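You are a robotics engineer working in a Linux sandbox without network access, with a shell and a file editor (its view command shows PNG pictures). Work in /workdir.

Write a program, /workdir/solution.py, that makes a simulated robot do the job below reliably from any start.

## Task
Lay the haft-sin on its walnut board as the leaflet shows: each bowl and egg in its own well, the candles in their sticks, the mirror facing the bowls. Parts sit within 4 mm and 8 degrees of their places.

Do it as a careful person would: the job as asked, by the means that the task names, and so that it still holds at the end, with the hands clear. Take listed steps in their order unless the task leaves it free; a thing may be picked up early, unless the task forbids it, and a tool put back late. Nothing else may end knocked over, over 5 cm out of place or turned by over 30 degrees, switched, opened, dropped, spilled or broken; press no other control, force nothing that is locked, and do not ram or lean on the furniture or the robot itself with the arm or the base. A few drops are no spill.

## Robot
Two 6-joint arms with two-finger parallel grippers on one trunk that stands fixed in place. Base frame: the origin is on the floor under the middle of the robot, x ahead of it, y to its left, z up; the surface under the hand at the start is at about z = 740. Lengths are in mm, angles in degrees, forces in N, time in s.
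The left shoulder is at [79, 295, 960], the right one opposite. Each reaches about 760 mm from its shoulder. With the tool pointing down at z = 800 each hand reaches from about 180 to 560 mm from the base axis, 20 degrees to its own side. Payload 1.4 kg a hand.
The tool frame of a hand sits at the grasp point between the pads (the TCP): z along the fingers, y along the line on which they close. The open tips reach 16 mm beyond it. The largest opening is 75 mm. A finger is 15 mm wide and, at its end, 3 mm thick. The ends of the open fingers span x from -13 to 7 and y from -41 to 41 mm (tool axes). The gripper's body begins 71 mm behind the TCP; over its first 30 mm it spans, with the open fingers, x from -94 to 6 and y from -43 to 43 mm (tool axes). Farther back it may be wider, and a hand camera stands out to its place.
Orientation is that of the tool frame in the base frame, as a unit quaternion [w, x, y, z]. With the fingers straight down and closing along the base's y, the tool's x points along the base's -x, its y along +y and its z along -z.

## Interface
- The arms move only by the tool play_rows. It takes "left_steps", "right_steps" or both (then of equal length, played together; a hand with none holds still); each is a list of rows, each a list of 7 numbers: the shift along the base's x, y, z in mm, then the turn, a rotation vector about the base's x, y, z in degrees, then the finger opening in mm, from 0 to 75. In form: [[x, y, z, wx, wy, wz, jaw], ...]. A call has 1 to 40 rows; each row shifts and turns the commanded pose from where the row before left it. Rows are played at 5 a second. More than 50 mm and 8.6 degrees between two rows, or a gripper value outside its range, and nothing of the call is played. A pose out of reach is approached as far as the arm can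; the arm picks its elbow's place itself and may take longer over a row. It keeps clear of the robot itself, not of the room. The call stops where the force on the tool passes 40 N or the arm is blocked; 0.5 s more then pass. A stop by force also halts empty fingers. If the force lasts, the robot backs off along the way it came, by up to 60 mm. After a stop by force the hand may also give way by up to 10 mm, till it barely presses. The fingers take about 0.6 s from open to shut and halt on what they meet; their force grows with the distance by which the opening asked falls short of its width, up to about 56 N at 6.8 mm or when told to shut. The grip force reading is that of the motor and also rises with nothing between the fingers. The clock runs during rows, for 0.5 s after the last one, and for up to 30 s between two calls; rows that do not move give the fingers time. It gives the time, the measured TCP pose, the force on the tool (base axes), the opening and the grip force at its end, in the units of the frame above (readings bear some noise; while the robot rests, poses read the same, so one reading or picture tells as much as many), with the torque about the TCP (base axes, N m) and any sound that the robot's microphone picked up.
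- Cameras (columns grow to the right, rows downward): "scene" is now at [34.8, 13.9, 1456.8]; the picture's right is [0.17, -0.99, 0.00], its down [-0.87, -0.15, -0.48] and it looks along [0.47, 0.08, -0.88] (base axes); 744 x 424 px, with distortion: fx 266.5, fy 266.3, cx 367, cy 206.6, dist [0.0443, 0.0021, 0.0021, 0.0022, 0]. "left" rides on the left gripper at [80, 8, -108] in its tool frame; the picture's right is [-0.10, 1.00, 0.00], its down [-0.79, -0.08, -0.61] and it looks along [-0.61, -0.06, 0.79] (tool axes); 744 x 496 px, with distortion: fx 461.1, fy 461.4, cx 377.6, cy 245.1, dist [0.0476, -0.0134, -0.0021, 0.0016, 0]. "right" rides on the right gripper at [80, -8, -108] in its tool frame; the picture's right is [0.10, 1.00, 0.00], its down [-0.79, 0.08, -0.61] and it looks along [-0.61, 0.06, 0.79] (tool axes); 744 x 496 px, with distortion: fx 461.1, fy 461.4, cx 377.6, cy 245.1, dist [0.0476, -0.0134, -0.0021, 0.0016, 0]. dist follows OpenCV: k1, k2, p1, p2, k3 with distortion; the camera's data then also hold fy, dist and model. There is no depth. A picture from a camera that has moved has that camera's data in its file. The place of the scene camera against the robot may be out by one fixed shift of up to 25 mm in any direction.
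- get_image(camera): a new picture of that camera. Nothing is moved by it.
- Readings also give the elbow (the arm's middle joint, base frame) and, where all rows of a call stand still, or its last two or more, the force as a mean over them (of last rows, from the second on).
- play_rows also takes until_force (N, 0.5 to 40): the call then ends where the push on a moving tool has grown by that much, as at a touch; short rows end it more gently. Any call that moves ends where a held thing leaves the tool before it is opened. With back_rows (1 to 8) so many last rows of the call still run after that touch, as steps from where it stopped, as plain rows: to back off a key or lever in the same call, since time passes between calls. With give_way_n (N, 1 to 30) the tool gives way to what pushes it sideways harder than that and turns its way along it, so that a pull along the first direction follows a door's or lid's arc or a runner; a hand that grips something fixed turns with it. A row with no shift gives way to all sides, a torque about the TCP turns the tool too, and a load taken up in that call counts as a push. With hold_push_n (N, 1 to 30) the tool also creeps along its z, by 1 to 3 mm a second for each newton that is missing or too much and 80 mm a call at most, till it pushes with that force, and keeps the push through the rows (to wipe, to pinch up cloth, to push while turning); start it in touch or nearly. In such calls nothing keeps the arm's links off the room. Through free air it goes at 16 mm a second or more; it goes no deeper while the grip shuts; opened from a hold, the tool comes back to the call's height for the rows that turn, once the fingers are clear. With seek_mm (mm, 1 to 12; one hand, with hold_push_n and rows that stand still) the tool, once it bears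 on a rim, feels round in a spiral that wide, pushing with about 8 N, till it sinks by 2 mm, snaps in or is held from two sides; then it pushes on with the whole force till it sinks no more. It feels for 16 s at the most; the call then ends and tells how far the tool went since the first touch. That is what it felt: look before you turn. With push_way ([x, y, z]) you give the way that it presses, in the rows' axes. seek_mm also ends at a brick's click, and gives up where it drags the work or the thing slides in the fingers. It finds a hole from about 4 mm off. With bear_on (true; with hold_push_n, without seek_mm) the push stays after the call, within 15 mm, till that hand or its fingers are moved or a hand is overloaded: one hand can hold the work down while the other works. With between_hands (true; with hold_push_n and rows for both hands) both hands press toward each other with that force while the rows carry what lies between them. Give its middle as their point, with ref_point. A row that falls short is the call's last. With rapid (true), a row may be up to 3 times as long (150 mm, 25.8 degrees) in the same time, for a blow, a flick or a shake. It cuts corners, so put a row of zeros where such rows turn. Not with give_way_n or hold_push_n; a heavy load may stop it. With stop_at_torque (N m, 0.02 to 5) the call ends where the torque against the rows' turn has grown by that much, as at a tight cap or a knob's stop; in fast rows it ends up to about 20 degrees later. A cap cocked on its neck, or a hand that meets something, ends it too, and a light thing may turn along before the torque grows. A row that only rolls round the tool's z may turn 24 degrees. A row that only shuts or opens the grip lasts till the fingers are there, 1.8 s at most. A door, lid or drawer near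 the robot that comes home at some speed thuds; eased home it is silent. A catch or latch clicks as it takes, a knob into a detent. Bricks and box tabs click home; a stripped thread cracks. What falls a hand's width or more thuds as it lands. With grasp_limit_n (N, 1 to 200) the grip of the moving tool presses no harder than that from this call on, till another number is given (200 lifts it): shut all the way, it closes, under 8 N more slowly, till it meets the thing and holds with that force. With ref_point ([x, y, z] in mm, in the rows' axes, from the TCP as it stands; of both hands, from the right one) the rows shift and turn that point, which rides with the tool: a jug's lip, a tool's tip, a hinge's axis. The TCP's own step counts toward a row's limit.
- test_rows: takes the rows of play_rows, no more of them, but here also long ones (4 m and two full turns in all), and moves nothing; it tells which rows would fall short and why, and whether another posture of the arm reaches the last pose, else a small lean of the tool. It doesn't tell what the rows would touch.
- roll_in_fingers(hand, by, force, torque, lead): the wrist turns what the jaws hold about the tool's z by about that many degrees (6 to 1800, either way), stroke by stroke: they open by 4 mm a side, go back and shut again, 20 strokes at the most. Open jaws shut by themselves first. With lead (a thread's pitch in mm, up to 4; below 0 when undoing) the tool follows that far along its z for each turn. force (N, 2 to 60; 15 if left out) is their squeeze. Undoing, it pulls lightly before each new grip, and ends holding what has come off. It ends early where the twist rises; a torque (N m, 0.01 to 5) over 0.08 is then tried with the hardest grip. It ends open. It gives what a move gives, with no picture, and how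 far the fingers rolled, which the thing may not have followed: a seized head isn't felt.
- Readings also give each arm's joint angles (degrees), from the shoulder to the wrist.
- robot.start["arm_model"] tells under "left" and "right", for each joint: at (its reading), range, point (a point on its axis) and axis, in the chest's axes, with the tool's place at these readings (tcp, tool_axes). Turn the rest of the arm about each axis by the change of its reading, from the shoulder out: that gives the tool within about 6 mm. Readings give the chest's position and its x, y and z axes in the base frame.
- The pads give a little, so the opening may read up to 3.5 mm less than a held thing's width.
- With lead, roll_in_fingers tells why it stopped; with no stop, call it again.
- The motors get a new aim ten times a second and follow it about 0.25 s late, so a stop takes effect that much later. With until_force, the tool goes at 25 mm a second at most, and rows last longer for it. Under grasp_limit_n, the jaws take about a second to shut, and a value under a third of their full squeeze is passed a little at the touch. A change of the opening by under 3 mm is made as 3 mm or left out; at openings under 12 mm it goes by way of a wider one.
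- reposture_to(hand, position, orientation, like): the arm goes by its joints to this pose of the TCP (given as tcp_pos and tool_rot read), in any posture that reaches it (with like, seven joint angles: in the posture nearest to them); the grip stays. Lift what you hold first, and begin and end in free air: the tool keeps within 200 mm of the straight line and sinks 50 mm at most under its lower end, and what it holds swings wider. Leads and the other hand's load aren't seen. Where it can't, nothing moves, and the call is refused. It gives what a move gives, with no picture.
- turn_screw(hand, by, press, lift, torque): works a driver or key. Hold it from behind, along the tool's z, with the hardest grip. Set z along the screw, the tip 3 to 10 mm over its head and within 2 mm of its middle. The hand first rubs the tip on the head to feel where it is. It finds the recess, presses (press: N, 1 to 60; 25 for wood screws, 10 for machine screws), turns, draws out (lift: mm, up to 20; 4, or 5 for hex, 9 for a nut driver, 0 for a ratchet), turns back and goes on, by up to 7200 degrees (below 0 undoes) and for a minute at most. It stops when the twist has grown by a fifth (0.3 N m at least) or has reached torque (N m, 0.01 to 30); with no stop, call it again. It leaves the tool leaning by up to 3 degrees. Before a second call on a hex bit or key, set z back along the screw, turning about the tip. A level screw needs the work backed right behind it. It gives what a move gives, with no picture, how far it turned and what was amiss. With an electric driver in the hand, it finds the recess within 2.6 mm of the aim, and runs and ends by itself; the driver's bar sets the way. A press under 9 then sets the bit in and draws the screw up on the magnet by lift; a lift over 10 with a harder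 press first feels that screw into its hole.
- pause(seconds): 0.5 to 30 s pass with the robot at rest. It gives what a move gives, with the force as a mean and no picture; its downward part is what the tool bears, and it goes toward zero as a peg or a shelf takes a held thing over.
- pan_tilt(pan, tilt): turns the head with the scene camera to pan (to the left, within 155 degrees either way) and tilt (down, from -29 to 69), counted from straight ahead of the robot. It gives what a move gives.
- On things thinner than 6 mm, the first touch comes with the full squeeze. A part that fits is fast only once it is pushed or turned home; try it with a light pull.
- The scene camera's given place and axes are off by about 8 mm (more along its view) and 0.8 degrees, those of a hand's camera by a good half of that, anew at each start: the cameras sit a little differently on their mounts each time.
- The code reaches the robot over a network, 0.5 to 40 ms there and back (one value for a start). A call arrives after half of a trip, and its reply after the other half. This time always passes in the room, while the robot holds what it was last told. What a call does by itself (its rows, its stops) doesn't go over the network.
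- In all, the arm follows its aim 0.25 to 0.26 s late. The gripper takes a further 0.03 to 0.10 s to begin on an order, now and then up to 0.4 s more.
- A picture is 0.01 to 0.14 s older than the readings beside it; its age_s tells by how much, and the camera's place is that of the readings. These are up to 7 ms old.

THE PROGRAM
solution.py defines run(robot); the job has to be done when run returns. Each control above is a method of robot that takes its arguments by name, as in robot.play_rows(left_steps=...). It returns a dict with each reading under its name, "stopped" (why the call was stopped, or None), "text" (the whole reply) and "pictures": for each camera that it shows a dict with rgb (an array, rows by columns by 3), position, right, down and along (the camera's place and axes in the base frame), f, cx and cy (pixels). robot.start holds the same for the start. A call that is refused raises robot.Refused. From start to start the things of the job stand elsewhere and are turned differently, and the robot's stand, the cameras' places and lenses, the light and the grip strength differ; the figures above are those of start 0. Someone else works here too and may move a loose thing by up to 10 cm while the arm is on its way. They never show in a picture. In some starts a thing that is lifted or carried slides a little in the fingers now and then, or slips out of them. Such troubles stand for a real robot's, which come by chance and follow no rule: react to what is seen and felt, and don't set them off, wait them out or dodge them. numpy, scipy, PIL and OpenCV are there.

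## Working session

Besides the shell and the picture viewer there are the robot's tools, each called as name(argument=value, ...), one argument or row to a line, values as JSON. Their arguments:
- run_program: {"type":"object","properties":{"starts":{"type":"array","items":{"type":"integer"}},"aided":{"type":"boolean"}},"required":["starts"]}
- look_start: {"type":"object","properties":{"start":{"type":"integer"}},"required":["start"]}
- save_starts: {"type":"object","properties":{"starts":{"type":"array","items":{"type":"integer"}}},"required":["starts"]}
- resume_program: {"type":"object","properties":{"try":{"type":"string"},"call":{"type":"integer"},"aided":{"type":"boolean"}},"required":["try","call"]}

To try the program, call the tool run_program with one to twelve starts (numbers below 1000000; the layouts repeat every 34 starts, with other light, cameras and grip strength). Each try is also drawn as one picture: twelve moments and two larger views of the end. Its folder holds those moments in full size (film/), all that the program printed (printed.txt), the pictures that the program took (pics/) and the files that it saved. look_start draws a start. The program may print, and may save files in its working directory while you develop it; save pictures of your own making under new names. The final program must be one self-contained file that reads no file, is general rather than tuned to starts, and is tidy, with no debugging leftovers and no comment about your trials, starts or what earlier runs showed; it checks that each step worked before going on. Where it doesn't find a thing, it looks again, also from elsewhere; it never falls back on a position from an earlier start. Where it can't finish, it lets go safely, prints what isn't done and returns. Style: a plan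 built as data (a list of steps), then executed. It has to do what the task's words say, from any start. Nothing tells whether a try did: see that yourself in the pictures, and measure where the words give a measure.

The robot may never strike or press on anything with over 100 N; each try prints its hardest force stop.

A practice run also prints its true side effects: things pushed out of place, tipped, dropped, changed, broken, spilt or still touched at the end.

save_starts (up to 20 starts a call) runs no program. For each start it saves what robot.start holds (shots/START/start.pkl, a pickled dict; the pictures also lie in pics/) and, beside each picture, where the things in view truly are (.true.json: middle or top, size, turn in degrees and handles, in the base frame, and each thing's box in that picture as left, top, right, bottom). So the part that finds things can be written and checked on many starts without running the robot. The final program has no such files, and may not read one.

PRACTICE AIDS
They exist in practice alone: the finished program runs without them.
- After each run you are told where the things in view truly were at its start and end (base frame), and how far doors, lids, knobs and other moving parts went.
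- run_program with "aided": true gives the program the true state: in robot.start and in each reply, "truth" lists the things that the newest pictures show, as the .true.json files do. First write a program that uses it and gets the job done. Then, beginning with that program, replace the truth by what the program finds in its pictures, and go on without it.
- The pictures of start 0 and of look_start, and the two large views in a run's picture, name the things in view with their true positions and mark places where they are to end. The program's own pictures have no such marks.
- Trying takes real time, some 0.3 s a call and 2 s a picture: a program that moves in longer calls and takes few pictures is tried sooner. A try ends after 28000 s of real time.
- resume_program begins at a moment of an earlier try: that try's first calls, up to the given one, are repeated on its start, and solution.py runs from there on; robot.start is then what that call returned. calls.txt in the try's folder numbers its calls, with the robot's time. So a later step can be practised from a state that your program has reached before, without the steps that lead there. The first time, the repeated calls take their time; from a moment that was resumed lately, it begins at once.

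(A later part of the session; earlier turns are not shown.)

```bash
cd /workdir && cat src/i_job.py
```

```text
# ---------------------------------------------------------------- looking about

# Views for calibration and search: a point in the board's frame (y toward the arm's side), distance, pitch, swing.
BOARD_VIEWS = [((-40, 0), 430, 0, 0), ((30, -60), 310, 25, -20), ((-60, 90), 280, 0, 25),
               ((-20, 20), 280, 38, 10), ((50, 60), 310, 15, -45), ((-20, 0), 215, 20, 0)]
TRAY_VIEWS = [((-60, 320), 380, 0, 0), ((70, 280), 350, 15, 15), ((70, 380), 350, 15, -20), ((-30, 360), 360, 20, 10)]
WIDER_VIEWS = [((0, 100), 420, 10, 0), ((-100, 260), 400, 0, 30), ((110, 240), 400, 20, 0),
               ((0, 330), 330, 5, -30), ((0, 450), 420, 15, 0)]
REVIEW_VIEWS = [((-30, 60), 300, 10, 0), ((30, 60), 300, 30, -15)]
SEARCH_VIEWS = [(330, 5, 0), (300, 20, 25), (300, 20, -30), (420, 0, 0), (270, 30, 0)]


class Lookout:
    """Moves the hands about and keeps the picture of the table up to date."""

    def __init__(self, robot):
        self.robot = robot
        self.arms = [Arm(robot, "left"), Arm(robot, "right")]
        self.table, self.busy = None, None

    def park(self, arm):
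        goal = Pose([230, 500 * arm.side, 990], tool_axes(10 * DEG, 45 * DEG * arm.side))
        if self.table:
            self.travel(arm, goal, OPEN)
        else:
            arm.follow(np.linspace(arm.q, arm.solve(goal.p, goal.R), 10)[1:], 45, OPEN)
        self.busy = None

    def travel(self, arm, goal, jaw=None):
        """Go to a tool pose round the obstacles, once the other arm is out of the way."""
        if self.busy not in (arm, None):
            self.park(self.busy)
        self.busy = arm
        path, gaps = plan_path(self.table, arm, goal, max(arm.width, jaw or 0))
        arm.follow(path, np.clip(1.2 * gaps, 10, 45), jaw)

    def look(self, arm, touching=False, afresh=False):
        """A picture from a hand. Where it shows the board, the hand's place is corrected by it.

        With `afresh`, a board that isn't where it should be is sought."""
        arm.drift = Pose()
        picture = self.robot.get_image(camera=arm.name)["pictures"][arm.name]
        if arm.load:
            arm.load.pose = arm.load_pose()
        (camera, slope), board = arm.camera(arm.q, arm.lean), self.table.pose
        view = View(picture, camera, finger_frames(arm.camera_mount.inv(), arm.width))
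        axes = np.kron(np.eye(2), board.R)
        cov = axes.T @ (slope @ arm.cal_cov @ slope.T + spread(1.5 if touching else 0.45, 0.12)) @ axes
        hidden, seen = view.cover(self.table.things(), 5), None
        view.predicted = view.pose  # dbg
        if arm.sightings:
            seen = track_board(view, board.inv() @ camera, 2 * cov, hidden, len(arm.sightings) < 6)
        if not seen and (afresh or len(arm.sightings) < 2):
            guess = search_board(view, board.p, 120, hidden)[0]
            seen = track_board(view, guess.inv() @ camera, 2 * spread(25, 5), hidden, True)
            if seen and afresh:
                self.table.shift(camera @ seen[0].inv())
                print("BOARD SHIFT", self.table.pose.p - board.p)  # dbg
                seen = None
        if seen:
            view.pose, view.on_board = board @ seen[0], True
            if not touching:
                own_cov = axes @ np.linalg.inv(seen[1] + np.linalg.inv(spread(30, 5))) @ axes.T
                arm.sightings.append((arm.q, arm.lean, view.pose, own_cov))
                calibrate(arm)
            arm.drift = view.pose @ arm.camera(arm.q, arm.lean)[0].inv()
        record(self, arm, view, seen)  # dbg
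        return view

    def look_at(self, arm, point, distance, pitch, swing, afresh=False):
        self.travel(arm, vantage(self.table, arm, point, distance, pitch, swing * arm.side), None if arm.load else OPEN)
        return self.look(arm, afresh=afresh)

    def looks(self, stops):
        """Pictures, one after the other, from those of these stops that can be reached."""
        for stop in stops:
            try:
                yield self.look_at(*stop)
            except Trouble as trouble:
                print(f"Looking about: {trouble}")

    def tour(self, stops):
        """Pictures from these views with each hand in turn."""
        arms = sorted(self.arms, key=lambda arm: arm is not self.busy)
        return list(self.looks((arm, self.table.pose([x, y * arm.side, 0]), *stance) for arm in arms for (x, y), *stance in stops))

    def miss_parts(self, view):
        """Mark the loose parts that a picture shows to be gone from their places."""
        for part in self.table.parts:
            part.astray |= part.is_loose() and is_missing(view, self.table, part)

    def nearer_arm(self, point):
        return self.busy if self.busy and abs(point[1]) < 120 else self.arms[int(point[1] < 0)]

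    def find_board(self):
        """Find the board with the head's camera, turning the head if need be."""
        for arm in self.arms:
            self.park(arm)
        for head in (None, (0, 60), (25, 50), (-25, 50)):
            if head:
                self.robot.pan_tilt(pan=head[0], tilt=head[1])
            picture = self.robot.get_image(camera="scene")["pictures"]["scene"]
            view = View(picture, stated_pose(picture))
            record(self, None, view, None)  # dbg
            pose, match = search_board(view, [450, 0], 300, view.cover([], 0))
            print("board", pose.p, pose.yaw / DEG, match)  # dbg
            if match > 0.3:
                self.table = Table(pose)
                return
        raise Trouble("the board can't be found")

    def take_stock(self, kinds):
        """Calibrate both arms on the board and find the parts of these kinds, from further sides if some are missing."""
        for stops in (BOARD_VIEWS * (not self.table.parts) + TRAY_VIEWS + REVIEW_VIEWS * bool(self.table.parts), WIDER_VIEWS):
            missing = list((Counter(kinds) - Counter(part.kind for part in self.table.parts)).elements())
            if missing:
                views = self.tour(stops)
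                if min(len(arm.sightings) for arm in self.arms) < 3:
                    raise Trouble("the hands' cameras don't make out the board")
                known = self.table.parts
                for part in detect(self.table, views, missing, self.table.pose.p, (300, 600), known, bool(known)):
                    self.table.add(part)
        compare(self)  # dbg

    def refit(self, view, part):
        """Measure a part at rest anew; false if it isn't about where it was."""
        covers = self.table.covers(part)
        pose, share = measure(view, part.shape, part.pose, part.doubt(6, 6, 0.01, 0.3), covers, 30)
        if part.kind in HELD_IN_HOLDERS and part.pose.tilt < 20 * DEG:
            pose, share = leaning_fit(view, part.shape, part.pose, 8, covers, (pose, share))
        note("refit", part.kind, pose - part.pose, share)  # dbg
        if share > 0.48:
            self.table.move(part, pose)
        return share > 0.48

    def is_in(self, view, part, seat):
        """Whether a picture shows a part in a seat, within what the job allows. If so, its place there is noted."""
        covers, home = self.table.covers(part), seat.pose
        cov = standing(2 if seat.depth else 3, 2 if part.kind in ROLLS else 0.01, 1.5, 2 if seat.depth else 1)
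        pose, share = leaning_fit(view, part.shape, home, 5, covers, measure(view, part.shape, home, cov, covers, 14))
        miss = pose - home
        note("seated?", part.kind, miss, share)  # dbg
        if share < 0.5 or norm(miss[3:]) > 7 * DEG or seat.depth and norm(miss[:3]) > 4:
            return False
        if view.on_board:
            pose = measure(view, part.shape, home, standing(1.5, 2 if part.kind in ROLLS else 0.01), covers, 14)[0]
        part.pose, part.seat = pose if view.on_board else home, seat
        return True

    def search(self, part, seat):
        """Look from ever more sides for a part that isn't where it was. It may have fallen over, or got into this seat."""
        spot, views, part.seat = self.table.grounded(part.middle[:2]), [], None
        for view in self.looks((self.nearer_arm(spot), spot, *stance) for stance in SEARCH_VIEWS):
            views.append(view)
            self.miss_parts(view)
            part.astray = False
            if seat and seat.depth and norm((seat.pose.p - spot)[:2]) < 40 and self.is_in(view, part, seat):
                return
            known = [other for other in self.table.parts if other is not part and not other.astray]
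            for found in detect(self.table, views[-3:], [part.kind], spot, (250, 250), known, True):
                spot = self.table.grounded(found.middle[:2])
                print("FOUND", part.kind, found.middle - self.table.pose.p, found.pose.tilt / DEG, found.merit)  # dbg
                if len(views) > 1 and found.merit > 0.72 - 0.06 * len(views):
                    return self.table.move(part, found.pose)
        kinds = [other.kind for other in self.table.parts]
        self.table.parts.remove(part)
        self.take_stock(kinds)

    def round_up(self):
        """Find the parts that have been missed."""
        for part in [part for part in self.table.parts if part.astray]:
            print(f"Looking about: the {part.kind} has been moved")
            self.search(part, None)


# ---------------------------------------------------------------- picking and placing

GRIP_FORCE = 35
# Square parts enter by one corner, set back from its walls: how far (mm) along their x and y, and how tilted (degrees).
CORNER_FIRST = {"foot": ((2.5, 2.5), (5, 3)), "mirror": ((0, 2), (0, 4))}
# For each try at a seat: how far (mm) beyond it to aim, along the line of sight.
AIM_SHIFTS = [0, 0, 1.5, -1.5, 3, -3]
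STEADY = np.diag([1, 1, 1, 30, 30, 30])
DOWN = -np.eye(6)[2]


def corner_first(part, pose):
    """The pose in which a part's lowest corner is at the level of `pose`, and the way it must then slide."""
    (x, y), (tilt_x, tilt_y) = CORNER_FIRST.get(part.kind, ((0, 0), (0, 0)))
    way = turn(UP * wrap(pose.yaw, np.pi)) @ [x, y, 0]
    tilted = pose.moved(np.r_[-way, turn(UP * wrap(pose.yaw, np.pi)) @ [-tilt_y * DEG, tilt_x * DEG, 0]])
    return tilted.raised(pose.p[2] - tilted(part.shape.points)[:, 2].min()), way


class Job(Lookout):
    def measure_hold(self, arm, view):
        """Find how the part lies in the fingers; it may have slid or swung there."""
        part, tool, covers = arm.load, arm.pose(), self.table.covers(arm.load)
        first, last = tool @ arm.first_hold, tool @ arm.hold
        cov = gripped(tool, first, 2, 3)
        pose, share = measure(view, part.shape, first, cov, covers, 10, last)
        note("hold", part.kind, np.kron(np.eye(2), tool.R.T) @ (pose - first), share)  # dbg
        if share < 0.8:
            side = tool.R[:, 1]
            across = unit(np.cross(side, last(part.shape.middle) - view.pose.p))
            swings = [tool @ Pose(R=turn(np.array([0, angle, 0]) * DEG)) @ arm.hold for angle in np.arange(-30, 31, 2.5)]
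            shifts = lattice((0.8 * across, 20), (3 * np.cross(side, across), 6), (0.8 * side, 3))
            other, other_share = best_fit([view], part.shape, swings, shifts, cov, covers)
            note("hold+", part.kind, np.kron(np.eye(2), tool.R.T) @ (other - first), other_share)  # dbg
            if other_share > max(share + 0.08, 0.45):
                pose, share, arm.first_hold = other, other_share, tool.inv() @ other
        part.pose = pose if share > 0.45 else last
        arm.hold = tool.inv() @ part.pose
        return share > 0.45

    def sight_seat(self, view, seat):
        """Where a picture shows a seat."""
        base = seat.base
        if base is self.table:
            return seat.pose
        cov = standing(1.2, 1.2 if base.kind in CORNER_FIRST else 0.01, 0.2, 0.8 if view.on_board else 1.5)
        pose, share = fit_shape([view], base.shape, base.pose, cov, self.table.covers(base), 8)
        note("seat", base.kind, pose - base.pose, share)  # dbg
        return seat.on(pose if share > 0.4 else base.pose)

    def pick(self, part, leg):
        """Close the fingers on a part, after a last look at it."""
        arm, grip = leg.arm, leg.grip
        for _ in range(3):
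            planned = grasp_pose(part.pose, grip, leg.pitch, leg.pick_heading)
            self.travel(arm, backed(planned, APPROACH), spare_opening(grip))
            view = self.look(arm)
            if not self.refit(view, part):
                raise Trouble(f"the {part.kind} isn't where it was")
            self.miss_parts(view)
            if any(other.astray for other in self.table.parts):
                raise Trouble(f"something near the {part.kind} has been moved")
            goal = grasp_pose(part.pose, grip, leg.pitch, leg.pick_heading)
            if norm(goal.p - planned.p) < 10:
                break
        arm.follow(np.r_[arm.line(backed(goal, 35)), arm.line(backed(goal, 5), backed(goal, 35))])
        error = arm.settle(goal, np.diag([1, 1, 1, 30, 30, 40 if grip.headings else 8]), 1.3)
        if error > 5:
            raise Trouble(f"the hand doesn't get to the {part.kind}")
        arm.set_jaw(0, grasp_limit_n=GRIP_FORCE)
        note("grasp", part.kind, arm.pose() - goal, error, arm.width)  # dbg
        if abs(arm.width + 1 - grip.width) > 4:
            raise Trouble(f"the grip missed the {part.kind}")
        arm.load, arm.load_width, part.seat = part, arm.width, None
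        arm.hold = arm.first_hold = arm.pose().inv() @ part.pose
        lying, cov = part.pose, part.doubt(1.5, 1.5, 0.7, 1.0)
        view, tool = self.look(arm, touching=True), arm.pose()
        pose, share = measure(view, part.shape, lying, cov, self.table.covers(part), 8)
        note("gripped", part.kind, np.kron(np.eye(2), tool.R.T) @ (pose - lying), share)  # dbg
        arm.hold = arm.first_hold = tool.inv() @ (pose if share > 0.4 else lying)
        if lying.p[2] < TRAY_Z + 5 and lying.tilt < 6 * DEG and part.kind not in HELD_IN_HOLDERS:
            self.table.vacated.append(lying)

    def aim(self, arm, seat, spin, shift):
        """Hold the part just over its seat, so that lowering the shoulder alone takes it in. Gives the goal and the entry."""
        part = arm.load
        yaw_weight = 45 if part.kind in CORNER_FIRST else 8
        tolerance = 0.8 if part.kind == "candle" else 1.1 if seat.depth else 3
        for look in range(5):
            view = self.look(arm)
            if not self.measure_hold(arm, view) and seat.name != "stopover":
                raise Trouble(f"the {part.kind} can't be made out in the fingers")
            goal = (self.sight_seat(view, seat) @ spin).moved(shift * unit((seat.pose.p - view.pose.p) * [1, 1, 0]))
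            entry = corner_first(part, goal.raised(seat.depth))[0] if seat.depth else goal
            arc = arm.shoulder_arc(entry.p)[0]
            weights = np.diag([1, 1, 0.3, 30, 30, yaw_weight]) @ (np.eye(6) - np.outer(arc - np.eye(6)[2], np.eye(6)[2]))
            start = entry.moved(5 * arc)
            note("aim", seat.name, part.pose - start, norm(weights @ (start - part.pose)))  # dbg
            if norm(weights @ (start - part.pose)) < tolerance * (1 + 0.2 * look):
                break
            if norm((start - part.pose)[3:5]) > 9 * DEG:
                arm.follow(arm.line(arm.pose().raised(10)), 6)
                self.travel(arm, start.raised(12) @ arm.hold.inv())
            else:
                arm.settle(start, weights, 0.7 * tolerance, arm.hold)
        return goal, entry

    def enter(self, arm, seat, goal, entry):
        """Lower the part to the rim and slide its corner home if it has one. Gives the pose to press it toward."""
        for _ in range(10):
            height = arm.load_pose().p[2] - entry.p[2] + 2.5
            if height < 0 or arm.strain() > 7:
                break
            arm.nudge(np.eye(6)[1] * -min(height + 1, 3) * arm.shoulder_arc(entry.p)[1], learn=0)
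            note("  lower", "", arm.load_pose() - entry, arm.strain(), *arm.force)  # dbg
        way = corner_first(arm.load, goal)[1] * (seat.depth > 0)
        for _ in range(4 if way.any() else 0):
            now = arm.load_pose()
            miss = entry.moved(2.2 * way) - now
            miss[:3] = *np.clip(miss[:2], -2, 2), -2 if arm.strain() < 4 else 0
            arm.nudge(arm.correction(miss, now.p, STEADY), learn=0)
            note("  slide", "", arm.load_pose() - goal, arm.strain(), *arm.force)  # dbg
        return goal.moved(0.7 * way)

    def press(self, arm, seat, goal, firm):
        """Press the part down, keeping it upright, till the arm is strained enough; a tight fit takes more."""
        on_rim, inside, at_bottom = (22, 80 if firm else 55, 52) if arm.load.kind == "candle" else (10, 18 if firm else 12, 6)
        entered = False
        for _ in range(36):
            now = arm.load_pose()
            height = now.p[2] - goal.p[2]
            if not entered and height < seat.depth - 4.5:
                entered, goal = True, goal.moved((now.p - goal.p) * [0.5, 0.5, 0])
            if height < -5 or arm.force[2] > 27 or arm.strain() > (at_bottom if height < 0.5 else inside if entered or firm else on_rim):
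                break
            miss = (goal - now) * [0.6, 0.6, 0, 0.6, 0.6, 0.6] + 3 * DOWN
            arm.nudge(arm.correction(miss, now.p, STEADY), learn=0)
            note("  press", "", arm.load_pose() - goal, arm.strain(), *arm.force)  # dbg

    def standoff(self, arm, seat):
        """How far the held part is from its seat, sideways and upward, and how much it leans, by a new picture."""
        view = self.look(arm, touching=True)
        self.measure_hold(arm, view)
        miss = arm.load.pose.p - self.sight_seat(view, seat).p
        note("pressed", seat.name, np.r_[miss, 0, 0, 0], arm.load.pose.tilt / DEG)  # dbg
        return norm(miss[:2]), miss[2], arm.load.pose.tilt

    def place(self, leg, lift):
        """Lift the held part by so much, carry it to its seat and let go once it is seen to be in."""
        arm, seat, part = leg.arm, leg.seat, leg.arm.load
        spin = Pose.upright((0, 0, 0), leg.place_heading - leg.pick_heading)
        arm.follow(arm.climb(arm.pose(), arm.pose().p[2] + lift), 8)
        for count, shift in enumerate(AIM_SHIFTS):
            if count == 3:
                self.look_at(arm, self.table.pose([-20, 0, 0]), 380, 10, 0, afresh=True)
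            if count in (0, 3):
                self.travel(arm, (seat.pose @ spin).raised(seat.depth + 15) @ arm.hold.inv())
            goal, entry = self.aim(arm, seat, spin, shift)
            self.press(arm, seat, self.enter(arm, seat, goal, entry), False)
            if not seat.depth:
                return self.release(arm, seat)
            for firm in (True, True, False):
                aside, height, tilt = self.standoff(arm, seat)
                if not firm or aside > 4.5 or not (1.5 if part.kind == "candle" else 2.5) < height < seat.depth - 2:
                    break
                self.press(arm, seat, Pose.upright(arm.load.pose.p - height * UP, arm.load.pose.yaw), True)
            wedged = part.kind == "candle" and height < seat.depth - 4
            if aside < 4.5 and (abs(height) < 4 and tilt < 6 * DEG or wedged):
                return self.release(arm, seat)
            arm.follow(arm.line(arm.pose().raised(max(seat.depth - height, 0) + 10)), 4)
        raise Trouble(f"the {part.kind} doesn't go into its place")

    def release(self, arm, seat):
        arm.set_jaw(arm.load_width + 16)
        arm.load.pose, arm.load.seat, arm.load = seat.pose, seat, None
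        arm.follow(arm.line(backed(arm.pose(), APPROACH)))

    def confirm(self, part, views):
        """Check that a part is in its seat, by these pictures and if need be from elsewhere."""
        arm = self.nearer_arm(part.pose.p)
        closer = self.looks((arm, part.pose([0, 0, 20]), 240, 15, swing) for swing in (0, 30))
        if not any(self.is_in(view, part, part.seat) for view in chain(views, closer)):
            raise Trouble(f"the {part.kind} isn't in its place")

    def let_go(self, arm):
        """Lower what is held till it bears on something, open the fingers and rise."""
        try:
            for _ in range(80):
                if not arm.holding() or arm.strain() > 9:
                    break
                arm.nudge(arm.correction(4 * DOWN, arm.pose().p, STEADY), learn=0)
        finally:
            if arm.load:
                arm.load.pose, arm.load = arm.load_pose(), None
            if arm.jaw < 10:
                arm.set_jaw(arm.width + 16 * (arm.width > 10))
        arm.follow(arm.climb(arm.pose(), arm.pose().p[2] + 50), 8)

    def recover(self, part, leg, home):
        """After a failed leg: put back what is held, or else get the hand clear; then find the part again."""
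        if leg.arm.holding():
            attempt(f"Putting back the {part.kind}", self.place, leg._replace(seat=home, place_heading=leg.pick_heading), 10)
        attempt("Letting go", self.let_go, leg.arm)
        self.search(part, leg.seat)

    def carry_out(self, step):
        """Bring a part of the step's kind into the step's place, in as many legs and tries as it takes."""
        base = self.table if step.base is None else self.table.part_in(step.base)
        if base is None:
            raise Trouble(f"the {step.base} isn't in place")
        seat = Seat(step.name, base, Pose(step.offset), step.depth)
        for _ in range(12):
            self.round_up()
            part, leg = plan_move(self.table, self.arms, step.kind, seat)
            print("==", seat.name, part.kind, leg.arm.name, round(leg.pitch / DEG), leg.grip, leg.seat.name, round(leg.seat.pose.tilt / DEG), round(leg.cost))  # dbg
            home = self.table.resting_place(part)
            try:
                self.pick(part, leg)
                self.place(leg, 14 + max(home.depth, 8 * (part.pose.p[2] > TRAY_Z + 5)))
                if leg.seat.pose.tilt > 6 * DEG:
                    self.search(part, leg.seat)
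                else:
                    self.confirm(part, [self.look(leg.arm)])
            except Trouble as trouble:
                print(f"{step.name}: {trouble}; trying again")
                part.failed_legs.append(leg)
                self.recover(part, leg, home)
            if self.table.part_in(step.name):
                return
        raise Trouble("too many tries have failed")

    def review(self):
        """Look the board over once more; a part that has left its place is sought and counts as loose again."""
        views = self.tour(REVIEW_VIEWS)
        for part in [part for part in self.table.parts if not part.is_loose()]:
            try:
                self.confirm(part, best_views(views, part.shape, part.pose))
            except Trouble as trouble:
                print(f"Looking over the board: {trouble}")
                if not any(other.seat and other.seat.base is part for other in self.table.parts):
                    self.search(part, part.seat)

    def stand_down(self):
        if self.busy:
            if self.busy.load:
                self.let_go(self.busy)
            self.park(self.busy)


# ---------------------------------------------------------------- the plan

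# A step: the place's name, the kind of part, what it stands in (None: the board), where, and how deep.
Step = namedtuple("Step", "name kind base offset depth")


def in_well(name, kind=None):
    return Step(name, kind or name, None, (*WELLS[name], -8), 8)


PLAN = [in_well("left stick", "stick"), in_well("right stick", "stick"), Step("foot", "foot", None, (82, 0, -8), 8),
        Step("left candle", "candle", "left stick", (0, 0, 52), 16),
        Step("right candle", "candle", "right stick", (0, 0, 52), 16),
        Step("mirror", "mirror", "foot", (0, 0, 8.3), 15.2),
        in_well("apple"), in_well("sprouts"), in_well("samanu"), in_well("pink egg"), in_well("yellow egg"),
        in_well("senjed"), in_well("coins"), in_well("sumac"), in_well("garlic")]


def run(robot):
    job = Job(robot)

    def steps_left():
        return [step for step in PLAN if not (job.table and job.table.part_in(step.name))]

    if attempt("Finding the board", job.find_board):
        for _ in range(3):
            attempt("Finding the parts", job.take_stock, [step.kind for step in PLAN])
            for step in steps_left():
                attempt(step.name, job.carry_out, step)
            attempt("Looking over the board", job.review)
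            if not steps_left():
                break
    attempt("Standing down", job.stand_down)
    print("Not done: " + ", ".join(step.name for step in steps_left()) if steps_left() else "The haft-sin is laid.")
```

```bash
cd /workdir && cat src/h_plan.py src/f_table.py
```

```text
# ---------------------------------------------------------------- choosing arms and grips

# A grip: the width between the pads, its height on the part, how far toward the fingertips it lies, the headings
# that it allows in the part's frame (None for a round part), its cost, and how wide the fingers open for it.
Grip = namedtuple("Grip", "width height depth headings cost spare", defaults=(None, 0, 20))
GRIPS = {**{kind: [Grip(54, 28, 6)] for kind in BOWLS}, "pink egg": [Grip(38.5, 36, 4)], "yellow egg": [Grip(38.5, 36, 4)],
         "stick": [Grip(26.6, 57, 4)], "candle": [Grip(16, 48, 3), Grip(16, 65, 7, None, 2)],
         "foot": [Grip(49.6, 20.5, 10, (0, 180)), Grip(23.6, 20.5, 10, (90, -90), 2)],
         "mirror": [Grip(57, 58, 2, (0,)), Grip(57, 71, 6, (0,), 2)]}
# Further grips for parts that lie low or close by something.
FALLEN_GRIPS = {**{kind: [Grip(54, 28, 11, None, 4, 9)] for kind in BOWLS},
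                **{kind: [Grip(38.5, 36, 10, None, 3, 10), Grip(37, 36, 21, None, 30, 8)] for kind in ("pink egg", "yellow egg")},
                "stick": [Grip(26.6, 57, 10, None, 2, 12)], "candle": [Grip(16, 55, 13, None, 2, 14), Grip(16, 55, 16, None, 8, 10)],
                "foot": [Grip(49.6, 16, 12, (0, 180), 4, 12), Grip(55, 4, 8, (0, 180), 6, 14), Grip(32, 4, 8, (90, -90), 6, 14)],
                "mirror": [Grip(57, 58, 17, (0,), 4, 14), Grip(57, 58, 19, (0,), 10, 14)]}
PITCHES = np.arange(-180, 180, 5) * DEG
APPROACH = 70.0
Leg = namedtuple("Leg", "cost arm grip pitch pick_heading seat place_heading", defaults=[None] * 6)


def spare_opening(grip):
    return min(OPEN, grip.width + grip.spare)


def grasp_pose(part_pose, grip, pitch, heading):
    """The tool's pose for a grip at a pitch and heading in the part's own frame."""
    axes = tool_axes(pitch, heading)
    return part_pose @ Pose(grip.height * UP - axes @ [-4.5, 0, grip.depth], axes)


def backed(tool, distance):
    return tool @ Pose((0, 0, -distance))


def comings(tool):
    """Poses that the hand passes as it comes to a grasp."""
    return [backed(tool, distance) for distance in (0, 20, 45, APPROACH)]


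def goings(tool):
    """Poses that the hand passes as it lifts a part."""
    return [tool.raised(height) for height in (20, 45, 75)]


class Stances:
    """The ways in which an arm can have its hand round a part at a pose, for each pitch in the part's frame.

    Where the work must be `exact`, a stretched arm, which is hard to steer, and a view from straight above cost more."""

    def __init__(self, table, arm, part, pose, grip, exact):
        self.table, self.part, self.pose, self.grip, self.known = table, part, pose, grip, {}
        bearing = arm.bearing(pose.p)
        self.headings = np.array(grip.headings) * DEG if grip.headings else \
            np.arange(-180, 180, 10) * DEG + (bearing - pose.yaw) * (pose.tilt < 5 * DEG)
        R = pose.R @ tool_axes(PITCHES[:, None], self.headings)
        p = pose(grip.height * UP) - R @ [-4.5, 0, grip.depth]
        angles = np.array([arm.solve(p + shift, R) for shift in (0, 30 * UP, -APPROACH * R[..., 2])])
        room, elbow = arm.room(angles).min(0), np.nan_to_num(angles[0, ..., 2]) / DEG
        swing = wrap(np.arctan2(-R[..., 0, 1], R[..., 1, 1]) - bearing) / DEG
        pitch, slant = np.arctan2(-R[..., 2, 0], -R[..., 2, 2]) / DEG, np.arcsin(R[..., 2, 1].clip(-1, 1)) / DEG
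        self.strain = 0.1 * np.maximum(14 - room, 0) ** 2 + (0.07 if exact else 0.02) * np.maximum(62 - elbow, 0) ** 2 \
            + (swing / 35) ** 2 + 0.5 * ((pitch - 15) / 15) ** 2 + (slant / 12) ** 2 + 6 * (pitch < -11) * (1 + exact)
        self.strain[(room < 2) | (np.abs(swing) > 111) | (np.abs(pitch - 10) > 61) | (np.abs(slant) > 35)] = np.inf
        self.bounds = self.strain.min(1)

    @cached_property
    def surroundings(self):
        own, others = self.pose(self.part.shape.skin), self.table.obstacles(self.part)
        return own, others[norm(others - self.pose.p, axis=1) < 330], min(own[:, 2].min(), TRAY_Z)

    def crowding(self, tool):
        """The cost of how near the hand comes to the ground, to the part itself and to its neighbours."""
        (own, others, floor), opening = self.surroundings, spare_opening(self.grip)
        hand = hand_points(opening)
        tips = self.table.headroom(tool(hand[hand[:, 2] >= -20]), floor)
        body = min(self.table.headroom(passed(hand[hand[:, 2] < -20])) for passed in (tool, backed(tool, APPROACH + 5)))
        slack = tips > -0.5 and body > 2 and min(hand_distance(passed, opening, own) for passed in comings(tool))
        gap = slack > 2 and min(hand_distance(passed, opening, others) for passed in comings(tool) + goings(tool))
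        if not gap > 1:
            return np.inf
        return max(10 - gap, 0) ** 2 + 0.6 * max(8 - min(slack + 0.5 * (20 - self.grip.spare), body), 0) ** 2 + max(3 - tips, 0) ** 2

    def best(self, k):
        """The least cost at the k-th pitch, and its heading."""
        if k not in self.known:
            self.known[k] = (np.inf, 0.0)
            for j in np.argsort(self.strain[k]):
                if self.strain[k, j] < self.known[k][0]:
                    cost = self.strain[k, j] + self.crowding(grasp_pose(self.pose, self.grip, PITCHES[k], self.headings[j]))
                    self.known[k] = min(self.known[k], (cost, self.headings[j]))
        return self.known[k]


class Router:
    """Finds by which arms, grips and stopovers a part can be brought to a seat."""

    def __init__(self, table, arms, part):
        self.table, self.arms, self.part, self.known = table, arms, part, {}

    def stances(self, arm, pose, grip, exact):
        key = (arm.name, grip, exact, *np.round(np.r_[pose.p, pose.R.ravel()], 3))
            self.known[key] = Stances(self.table, arm, self.part, pose, grip, exact)

    def leg(self, source, seat, limit=np.inf):
        """The best arm and grip to take the part from a pose to a seat, if that costs less than a limit."""
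        best, kind = Leg(limit), self.part.kind
        if self.table.load_clearance(self.part.shape, seat.pose.raised(22), self.table.obstacles(self.part)) < 4:
            return Leg(np.inf)
        for arm in [arm for arm in self.arms if min(arm.side * source.p[1], arm.side * seat.pose.p[1]) > -320]:
            for grip in GRIPS[kind] + (FALLEN_GRIPS[kind] if source.tilt > 25 * DEG else []):
                picks, places = self.stances(arm, source, grip, False), self.stances(arm, seat.pose, grip, seat.depth > 0)
                tolls = grip.cost + sum((6 * (np.abs(PITCHES - failed.pitch) < 7 * DEG) for failed in self.part.failed_legs
                                         if failed.arm is arm and failed.grip == grip), 0 * PITCHES)
                bounds = tolls + picks.bounds + places.bounds
                for k in np.argsort(bounds):
                    if bounds[k] < best.cost and tolls[k] + picks.best(k)[0] + places.bounds[k] < best.cost:
                        (pick, pick_heading), (place, place_heading) = picks.best(k), places.best(k)
                        if tolls[k] + pick + place < best.cost:
                            best = Leg(tolls[k] + pick + place, arm, grip, PITCHES[k], pick_heading, seat, place_heading)
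        return best if best.arm else Leg(np.inf)

    def laid_at(self, spots, tilt):
        """Stopovers at which the part leans or lies by so many degrees, whichever way."""
        rolls = (0,) if self.part.kind == "mirror" else ROLLS.get(self.part.kind, (0,))
        return self.table.stopovers(self.part, [self.part.shape.laid(spot.p, self.table.pose.yaw + yaw * DEG, tilt * DEG, roll * DEG)
                                                for spot in spots for yaw in range(0, 360, 45) for roll in rolls])

    def standing_at(self, spots):
        """Stopovers at which the part stands, or leans so little that it rights itself."""
        if self.part.kind in HELD_IN_HOLDERS:
            return [Seat("stopover", holder, Pose(), holder.shape.height) for holder in self.table.holders
                    if holder.kind.startswith(self.part.kind)]
        return self.table.stopovers(self.part, spots) + self.laid_at(spots, 12)

    def route(self, seat):
        """The cost and first leg of the best route to a seat: directly or by a stopover.

        A fallen part may have to be stood up first, and before that be laid down so that it can be."""
        source, detour = self.part.pose, 60 if self.part.kind == "candle" else 12
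        best = self.leg(source, seat)
        cost, plans = best.cost, [(stopover, [seat]) for stopover in self.table.stopovers(self.part, self.table.board_spots())]
        if source.tilt > 25 * DEG:
            spots = self.table.roomy_spots(self.part)
            plans += [(stopover, []) for stopover in self.standing_at(spots)]
            plans += [(stopover, [seat] + self.standing_at([spot])) for spot in spots for stopover in self.laid_at([spot], 90)]
        for stopover, sequels in plans:
            toll = 2 * detour + 12 if stopover.pose.tilt > 25 * DEG else detour if sequels else 25
            first = self.leg(source, stopover, cost - toll) if cost > toll else Leg(np.inf)
            for sequel in sequels or [None] if first.arm else ():
                total = toll + first.cost + (self.leg(stopover.pose, sequel, cost - toll - first.cost).cost if sequel else 0)
                if total < cost:
                    cost, best = total, first
        return cost, best


def plan_clearing(table, arms, part, seat, cost):
    """If loose neighbours make a part's route dear: one of them and the leg that stands it out of the way."""
    neighbours = [p for p in table.parts if p is not part and p.is_loose() and p.kind not in HELD_IN_HOLDERS]
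    ideal_cost, ideal = Router(table.without(neighbours), arms, part).route(seat)
    if not cost > ideal_cost + 10:
        return None
    tools = [grasp_pose(pose, ideal.grip, ideal.pitch, heading)
             for pose, heading in ((part.pose, ideal.pick_heading), (ideal.seat.pose, ideal.place_heading))]
    tools = [passed for tool in tools for passed in comings(tool) + goings(tool)]

    def gap(shape, pose):
        return min([hand_distance(tool, spare_opening(ideal.grip), pose(shape.skin)) for tool in tools]
                   + [norm((pose.p - seat.pose.p)[:2]) - shape.radius - part.shape.radius])

    for other in sorted(neighbours, key=lambda p: gap(p.shape, p.pose)):
        router = Router(table, arms, other)
        for stopover in table.stopovers(other, table.vacated + table.board_spots()) if gap(other.shape, other.pose) < 9 else ():
            if gap(other.shape, stopover.pose) > 15:
                leg = router.leg(other.pose, stopover, 20 if cost < 80 else 80)
                if leg.arm:
                    return other, leg
    return None


def plan_move(table, arms, kind, seat):
    """The part to move next, and how, so that one of this kind comes into a seat."""
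    routes = [(*Router(table, arms, part).route(seat), part) for part in table.parts if part.kind == kind and part.is_loose()]
    if not routes:
        raise Trouble(f"no {kind} has been found")
    cost, leg, part = min(routes, key=lambda route: route[0])
    clearing = plan_clearing(table, arms, part, seat, cost) if cost > 16 else None
    if not clearing and cost == np.inf:
        raise Trouble(f"the {kind} can't be reached")
    return clearing or (part, leg)


# ---------------------------------------------------------------- finding free ways

def vantage(table, arm, point, distance, pitch, swing):
    """A free, reachable tool pose that shows a point above the fingertips, about at this distance, pitch and swing."""
    obstacles = table.obstacles(arm.load)
    options = [(far, p, s) for far in (1, 1.12, 0.88, 1.3) for p in range(-30, 41, 5) for s in range(-75, 76, 15)]
    for far, p, s in sorted(options, key=lambda o: (60 * (o[0] - 1)) ** 2 + o[1] ** 2 + (o[2] / 2) ** 2):
        axes = tool_axes((pitch + p) * DEG, arm.bearing(point) + (swing + s) * DEG)
        tool = Pose(point - axes @ (arm.camera_design.p + far * distance * np.array([-0.39, 0, 0.92])), axes)
        if arm.room(arm.solve(tool.p, axes)) > 6 and table.clearance(tool, OPEN, obstacles) > 28:
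            return tool
    raise Trouble("there is no place to look from")


def cheapest_way(tolls, levels, first, last):
    """Cells of a grid, from the first to the last, along which the tolls for going and for climbing add up least."""
    number, links = np.arange(tolls.size).reshape(tolls.shape), []
    for shift in ((1, 0), (0, 1), (1, 1), (1, -1)):
        a, b = number[1:-1, 1:-1].ravel(), np.roll(number, shift, (0, 1))[1:-1, 1:-1].ravel()
        length = np.hypot(STRIDE * norm(shift), levels.flat[a] - levels.flat[b])
        links.append((length * (tolls.flat[a] + tolls.flat[b]), a, b))
    costs, a, b = np.hstack(links)
    before = dijkstra(coo_matrix((costs, (a.astype(int), b.astype(int))), (tolls.size,) * 2).tocsr(), False, number[first], True)[1]
    way = [number[last]]
    while before[way[-1]] >= 0:
        way.append(before[way[-1]])
    return np.unravel_index(way[::-1], tolls.shape)


STRIDE = 15.0


def low_crossing(table, arm, start, goal):
    """Tool poses from over one pose to over another that take a load round the things between, close to the ground."""
    count = int(norm((goal.p - start.p)[:2]) / STRIDE) + 1
    ahead = (goal.p - start.p) * [1, 1, 0] / count
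    i, j = np.mgrid[-7:count + 8, -12:13][..., None]
    places = start.p * [1, 1, 0] + i * ahead + j * STRIDE * unit(np.cross(UP, ahead))
    facing = tool_axes(0, np.arctan2(*(places - arm.root)[..., 1::-1].transpose(2, 0, 1)))
    gone, left = (norm((places - end.p)[..., :2], axis=-1) for end in (start, goal))
    first, last = (Rotation.from_matrix(tool_axes(0, arm.bearing(end.p)).T @ end.R).as_rotvec() for end in (start, goal))
    turns = first + (last - first) * (gone / (gone + left))[..., None]
    R = facing @ Rotation.from_rotvec(turns.reshape(-1, 3)).as_matrix().reshape(facing.shape)
    load = arm.hold(np.r_[arm.load.shape.skin[::3], arm.load.shape.envelope.points])
    body = np.r_[load, hand_points(arm.width)] @ R.swapaxes(-1, -2) + places[..., None, :]
    tight, wide = ((table.relief(body, berth, arm.load) - body[..., 2]).max(-1) + 14 for berth in (8, 20))
    levels = np.where(np.minimum(gone, left) < 25, tight, wide)
    fall = levels + body[..., :len(load), 2].min(-1) - table.grounded(places[..., :2])[..., 2]
    x, y, _ = np.moveaxis(table.pose.local(places), -1, 0)
    outside = (np.abs(x - 15) > 135) | (np.abs(y) > 450) | (arm.room(arm.solve(places + levels[..., None] * UP, R)) < 4)
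    way = cheapest_way(1 + fall / 20 + 40 * outside, levels, (7, 12), (count + 7, 12))
    places = np.c_[places[way][:, :2], maximum_filter1d(levels[way], 3)]
    places[0, 2], places[-1, 2] = max(places[0, 2], start.p[2]), max(places[-1, 2], goal.p[2])
    places[1:-1] = gaussian_filter1d(places, 0.7, axis=0, mode="nearest")[1:-1]
    return [Pose(*pose) for pose in zip(places, R[way])]


def possible_paths(table, arm, start, goal):
    """Ways to a tool pose, the lowest first, each as motor angles going up, and then across and down."""
    if arm.load and norm((goal.p - start.p)[:2]) > 3 * STRIDE:
        crossing = low_crossing(table, arm, start, goal)
        for extra in (0, 8):
            poses = [pose.raised(extra) for pose in crossing] + [goal]
            yield arm.line(poses[0]), np.vstack([arm.line(b, a) for a, b in zip(poses, poses[1:])])
    for level in max(start.p[2], goal.p[2]) + np.arange(0, 220, 20):
        up, down = [q for q in arm.climb(start, level) if np.isfinite(q).all()] or [arm.q], arm.climb(goal, level)
        count = int(np.abs(down[-1] - up[-1]).max() / (2 * DEG)) + 2
        across, bulge = np.linspace(up[-1], down[-1], count), np.sin(np.linspace(0, np.pi, count))[:, None]
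        for outward in (0, 1):
            yield np.array(up), np.r_[(across + outward * bulge * np.array([0, 14, -16, 2, 0, 0]) * DEG)[1:-1], down[::-1]]


def plan_path(table, arm, goal, opening):
    """Motor angles along a free way to a tool pose, and the clearance at each."""
    start, obstacles, best = arm.pose(), table.obstacles(arm.load), (-np.inf, None)
    if arm.room(arm.solve(goal.p, goal.R)) < 0:
        raise Trouble("a pose is out of reach")

    def gap(tool):
        load = table.load_clearance(arm.load.shape, tool @ arm.hold, obstacles) if arm.load else 40
        return min(table.clearance(tool, opening, obstacles), load)

    def needed(tool):
        away = min(norm(np.delete((tool - end) * [1, 1, 1, 100, 100, 100], 2)) for end in (start, goal))
        return min(8 if arm.load else 20, 3 + 0.3 * away)

    for up, onward in possible_paths(table, arm, start, goal):
        margin = 1.0 if np.isfinite(up).all() and arm.room(onward).min() > 0 else -np.inf
        for q in onward:
            if margin > best[0]:
                tool = arm.pose(q)
                margin = min(margin, gap(tool) / needed(tool)) if norm((tool - goal) * [1, 1, 1, 100, 100, 100]) > 8 else margin
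        if margin > best[0]:
            best = (margin, np.r_[up, onward])
        if margin >= 1:
            break
    if best[0] < 0.3:
        raise Trouble("there is no free way")
    return best[1], np.array([gap(arm.pose(q)) for q in best[1]])


# ---------------------------------------------------------------- what stands where

HELD_IN_HOLDERS = ("candle", "mirror")
# The parts that aren't round, and the sides on which they can lie, as turns about their own axis.
ROLLS = {"foot": (0, 90), "mirror": (0, 180)}


class Part:
    """A thing of the set, or a holder, with its pose and the seat that it is in."""

    def __init__(self, kind, pose, merit=1.0):
        self.kind, self.shape, self.pose, self.merit = kind, SHAPES[kind], pose, merit
        self.seat, self.astray, self.failed_legs = None, False, []

    @property
    def middle(self):
        return self.pose(self.shape.middle)

    def is_loose(self):
        return self.seat is None or self.seat.name == "stopover"

    def doubt(self, shift, yaw, tilt, height):
        """Covariance of its pose at rest, for a fit; one that leans or lies is less certain."""
        if self.pose.tilt > 6 * DEG:
            return standing(shift, 5, 5, 2)
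        return standing(shift, yaw if self.kind in ROLLS else 0.01, tilt, height)


class Seat:
    """A place for a part: `offset` from the board or from another part, `depth` under the rim."""

    def __init__(self, name, base, offset, depth):
        self.name, self.base, self.offset, self.depth = name, base, offset, depth

    def on(self, base_pose):
        return Pose(base_pose(self.offset.p), turn(UP * base_pose.yaw) @ self.offset.R)

    @property
    def pose(self):
        return self.on(self.base.pose)


class Table:
    """The board and the things round it, as obstacles and as covers in pictures."""

    def __init__(self, pose):
        self.pose, self.parts, self.holders, self.vacated = pose, [], [], []

    def add(self, part):
        self.parts.append(part)
        if part.kind in HELD_IN_HOLDERS and part.pose.tilt < 20 * DEG and not self.holder_of(part):
            self.holders.append(Part(part.kind + " holder", part.pose))

    def without(self, parts):
        table = copy(self)
        table.parts = [part for part in self.parts if part not in parts]
        return table

    def things(self, *ignored):
        return [thing for thing in self.parts + self.holders if thing not in ignored]

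    def part_in(self, name):
        return next((part for part in self.parts if part.seat and part.seat.name == name), None)

    def holder_of(self, part):
        return next((holder for holder in self.holders if norm(holder.pose.p - part.pose.p) < 5), None)

    def resting_place(self, part):
        """The seat to which a part can be put back."""
        holder = self.holder_of(part)
        if holder:
            return Seat("stopover", holder, Pose(), holder.shape.height)
        return part.seat or Seat("stopover", self, self.pose.inv() @ part.pose, 0)

    def board_spots(self):
        return [self.pose @ Pose((x, y, 0)) for x in (-72, -38) for y in (0, 80, -80)]

    def roomy_spots(self, part):
        """The few spots on the board or the trays that have most room round them."""
        others = self.obstacles(part)
        return sorted(self.vacated + self.board_spots(), key=lambda spot: -norm(others - spot.p, axis=1).min(initial=150))[:5]

    def stopovers(self, part, poses):
        """Seats at those of these poses where a part can be left free for a while."""
        obstacles = self.obstacles(part)
        return [Seat("stopover", self, self.pose.inv() @ pose, 0) for pose in poses
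                if (part.kind != "mirror" or pose.tilt > 45 * DEG) and self.load_clearance(part.shape, pose.raised(20), obstacles) > 10]

    def move(self, part, pose):
        """Note a part's new pose; its holder goes with it."""
        holder = self.holder_of(part)
        if holder and pose.tilt < 20 * DEG:
            holder.pose = Pose.upright(pose.p, pose.yaw)
        part.pose = pose

    def shift(self, pose):
        """Note the board's new pose; what is seated goes with it."""
        self.pose = Pose.upright([*pose.p[:2], BOARD_Z], pose.yaw)
        for part in 2 * [part for part in self.parts if part.seat and part.pose.p[2] > TRAY_Z + 5]:
            part.pose = part.seat.pose

    def grounded(self, xy):
        """Points on the board or on the trays' level."""
        on_board = (np.abs((xy - self.pose.p[:2]) @ self.pose.R[:2, :2]) < BOARD_HALF).all(-1, keepdims=True)
        return np.concatenate([xy, np.where(on_board, BOARD_Z, TRAY_Z)], -1)

    def includes(self, points):
        """Which points lie in the area before the leaflet where the parts can be."""
        return (np.abs(self.pose.local(points)[..., :2]) < [235, 600]).all(-1)

    def covers(self, *ignored):
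        return self.things(*ignored) + [Part("board", self.pose)]

    def obstacles(self, *ignored):
        return np.vstack([np.zeros((0, 3))] + [thing.pose(thing.shape.skin) for thing in self.things(*ignored)])

    def headroom(self, points, floor=TRAY_Z + 4):
        """Least distance of points from the trays, the board, the leaflet behind it and the robot's platform and shoulders."""
        x, y, z = self.pose.local(points).T
        board = np.maximum.reduce([np.abs(x) - BOARD_HALF[0], np.abs(y) - BOARD_HALF[1], z])
        leaflet = np.maximum.reduce([240 - x, np.abs(y) - 260, z - 260])
        x, y, z = points.T
        platform, shoulders = np.maximum(x - 168, z - 875), np.hypot(x - 70, np.abs(y) - 295) - 60
        return min(board.min(), leaflet.min(), platform.min(), shoulders.min(), z.min() - floor)

    def clearance(self, tool, opening, obstacles):
        """Least distance (up to 40 mm) of the hand from everything."""
        return min(hand_distance(tool, opening, obstacles), self.headroom(tool(hand_points(opening))))

    def load_clearance(self, shape, pose, obstacles):
        local = pose.local(obstacles)
        local = local[norm(local[:, :2], axis=1) < shape.radius + 40]
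        return min(shape.envelope.distance(local).min(initial=40), self.headroom(pose(shape.envelope.points)))

    def relief(self, points, berth, *ignored):
        """How high the ground and the things rise within `berth` mm of each of these points."""
        def cells(xy):
            return tuple(np.moveaxis(np.clip(np.round((xy[..., :2] - [0, -900]) / 4).astype(int), 0, [249, 449]), -1, 0))

        ground = self.grounded(np.moveaxis(np.mgrid[0:1000:4.0, -900:900:4.0], 0, -1))
        heights, tops = np.float32(ground[..., 2]), self.obstacles(*ignored)
        heights[(ground[..., 0] < 168)] = 875
        heights[self.pose.local(ground)[..., 0] > 240] = 1100
        np.maximum.at(heights, cells(tops), tops[:, 2])
        return cv2.dilate(heights, cv2.getStructuringElement(cv2.MORPH_ELLIPSE, (berth // 4 * 2 + 1,) * 2))[cells(points)]
```

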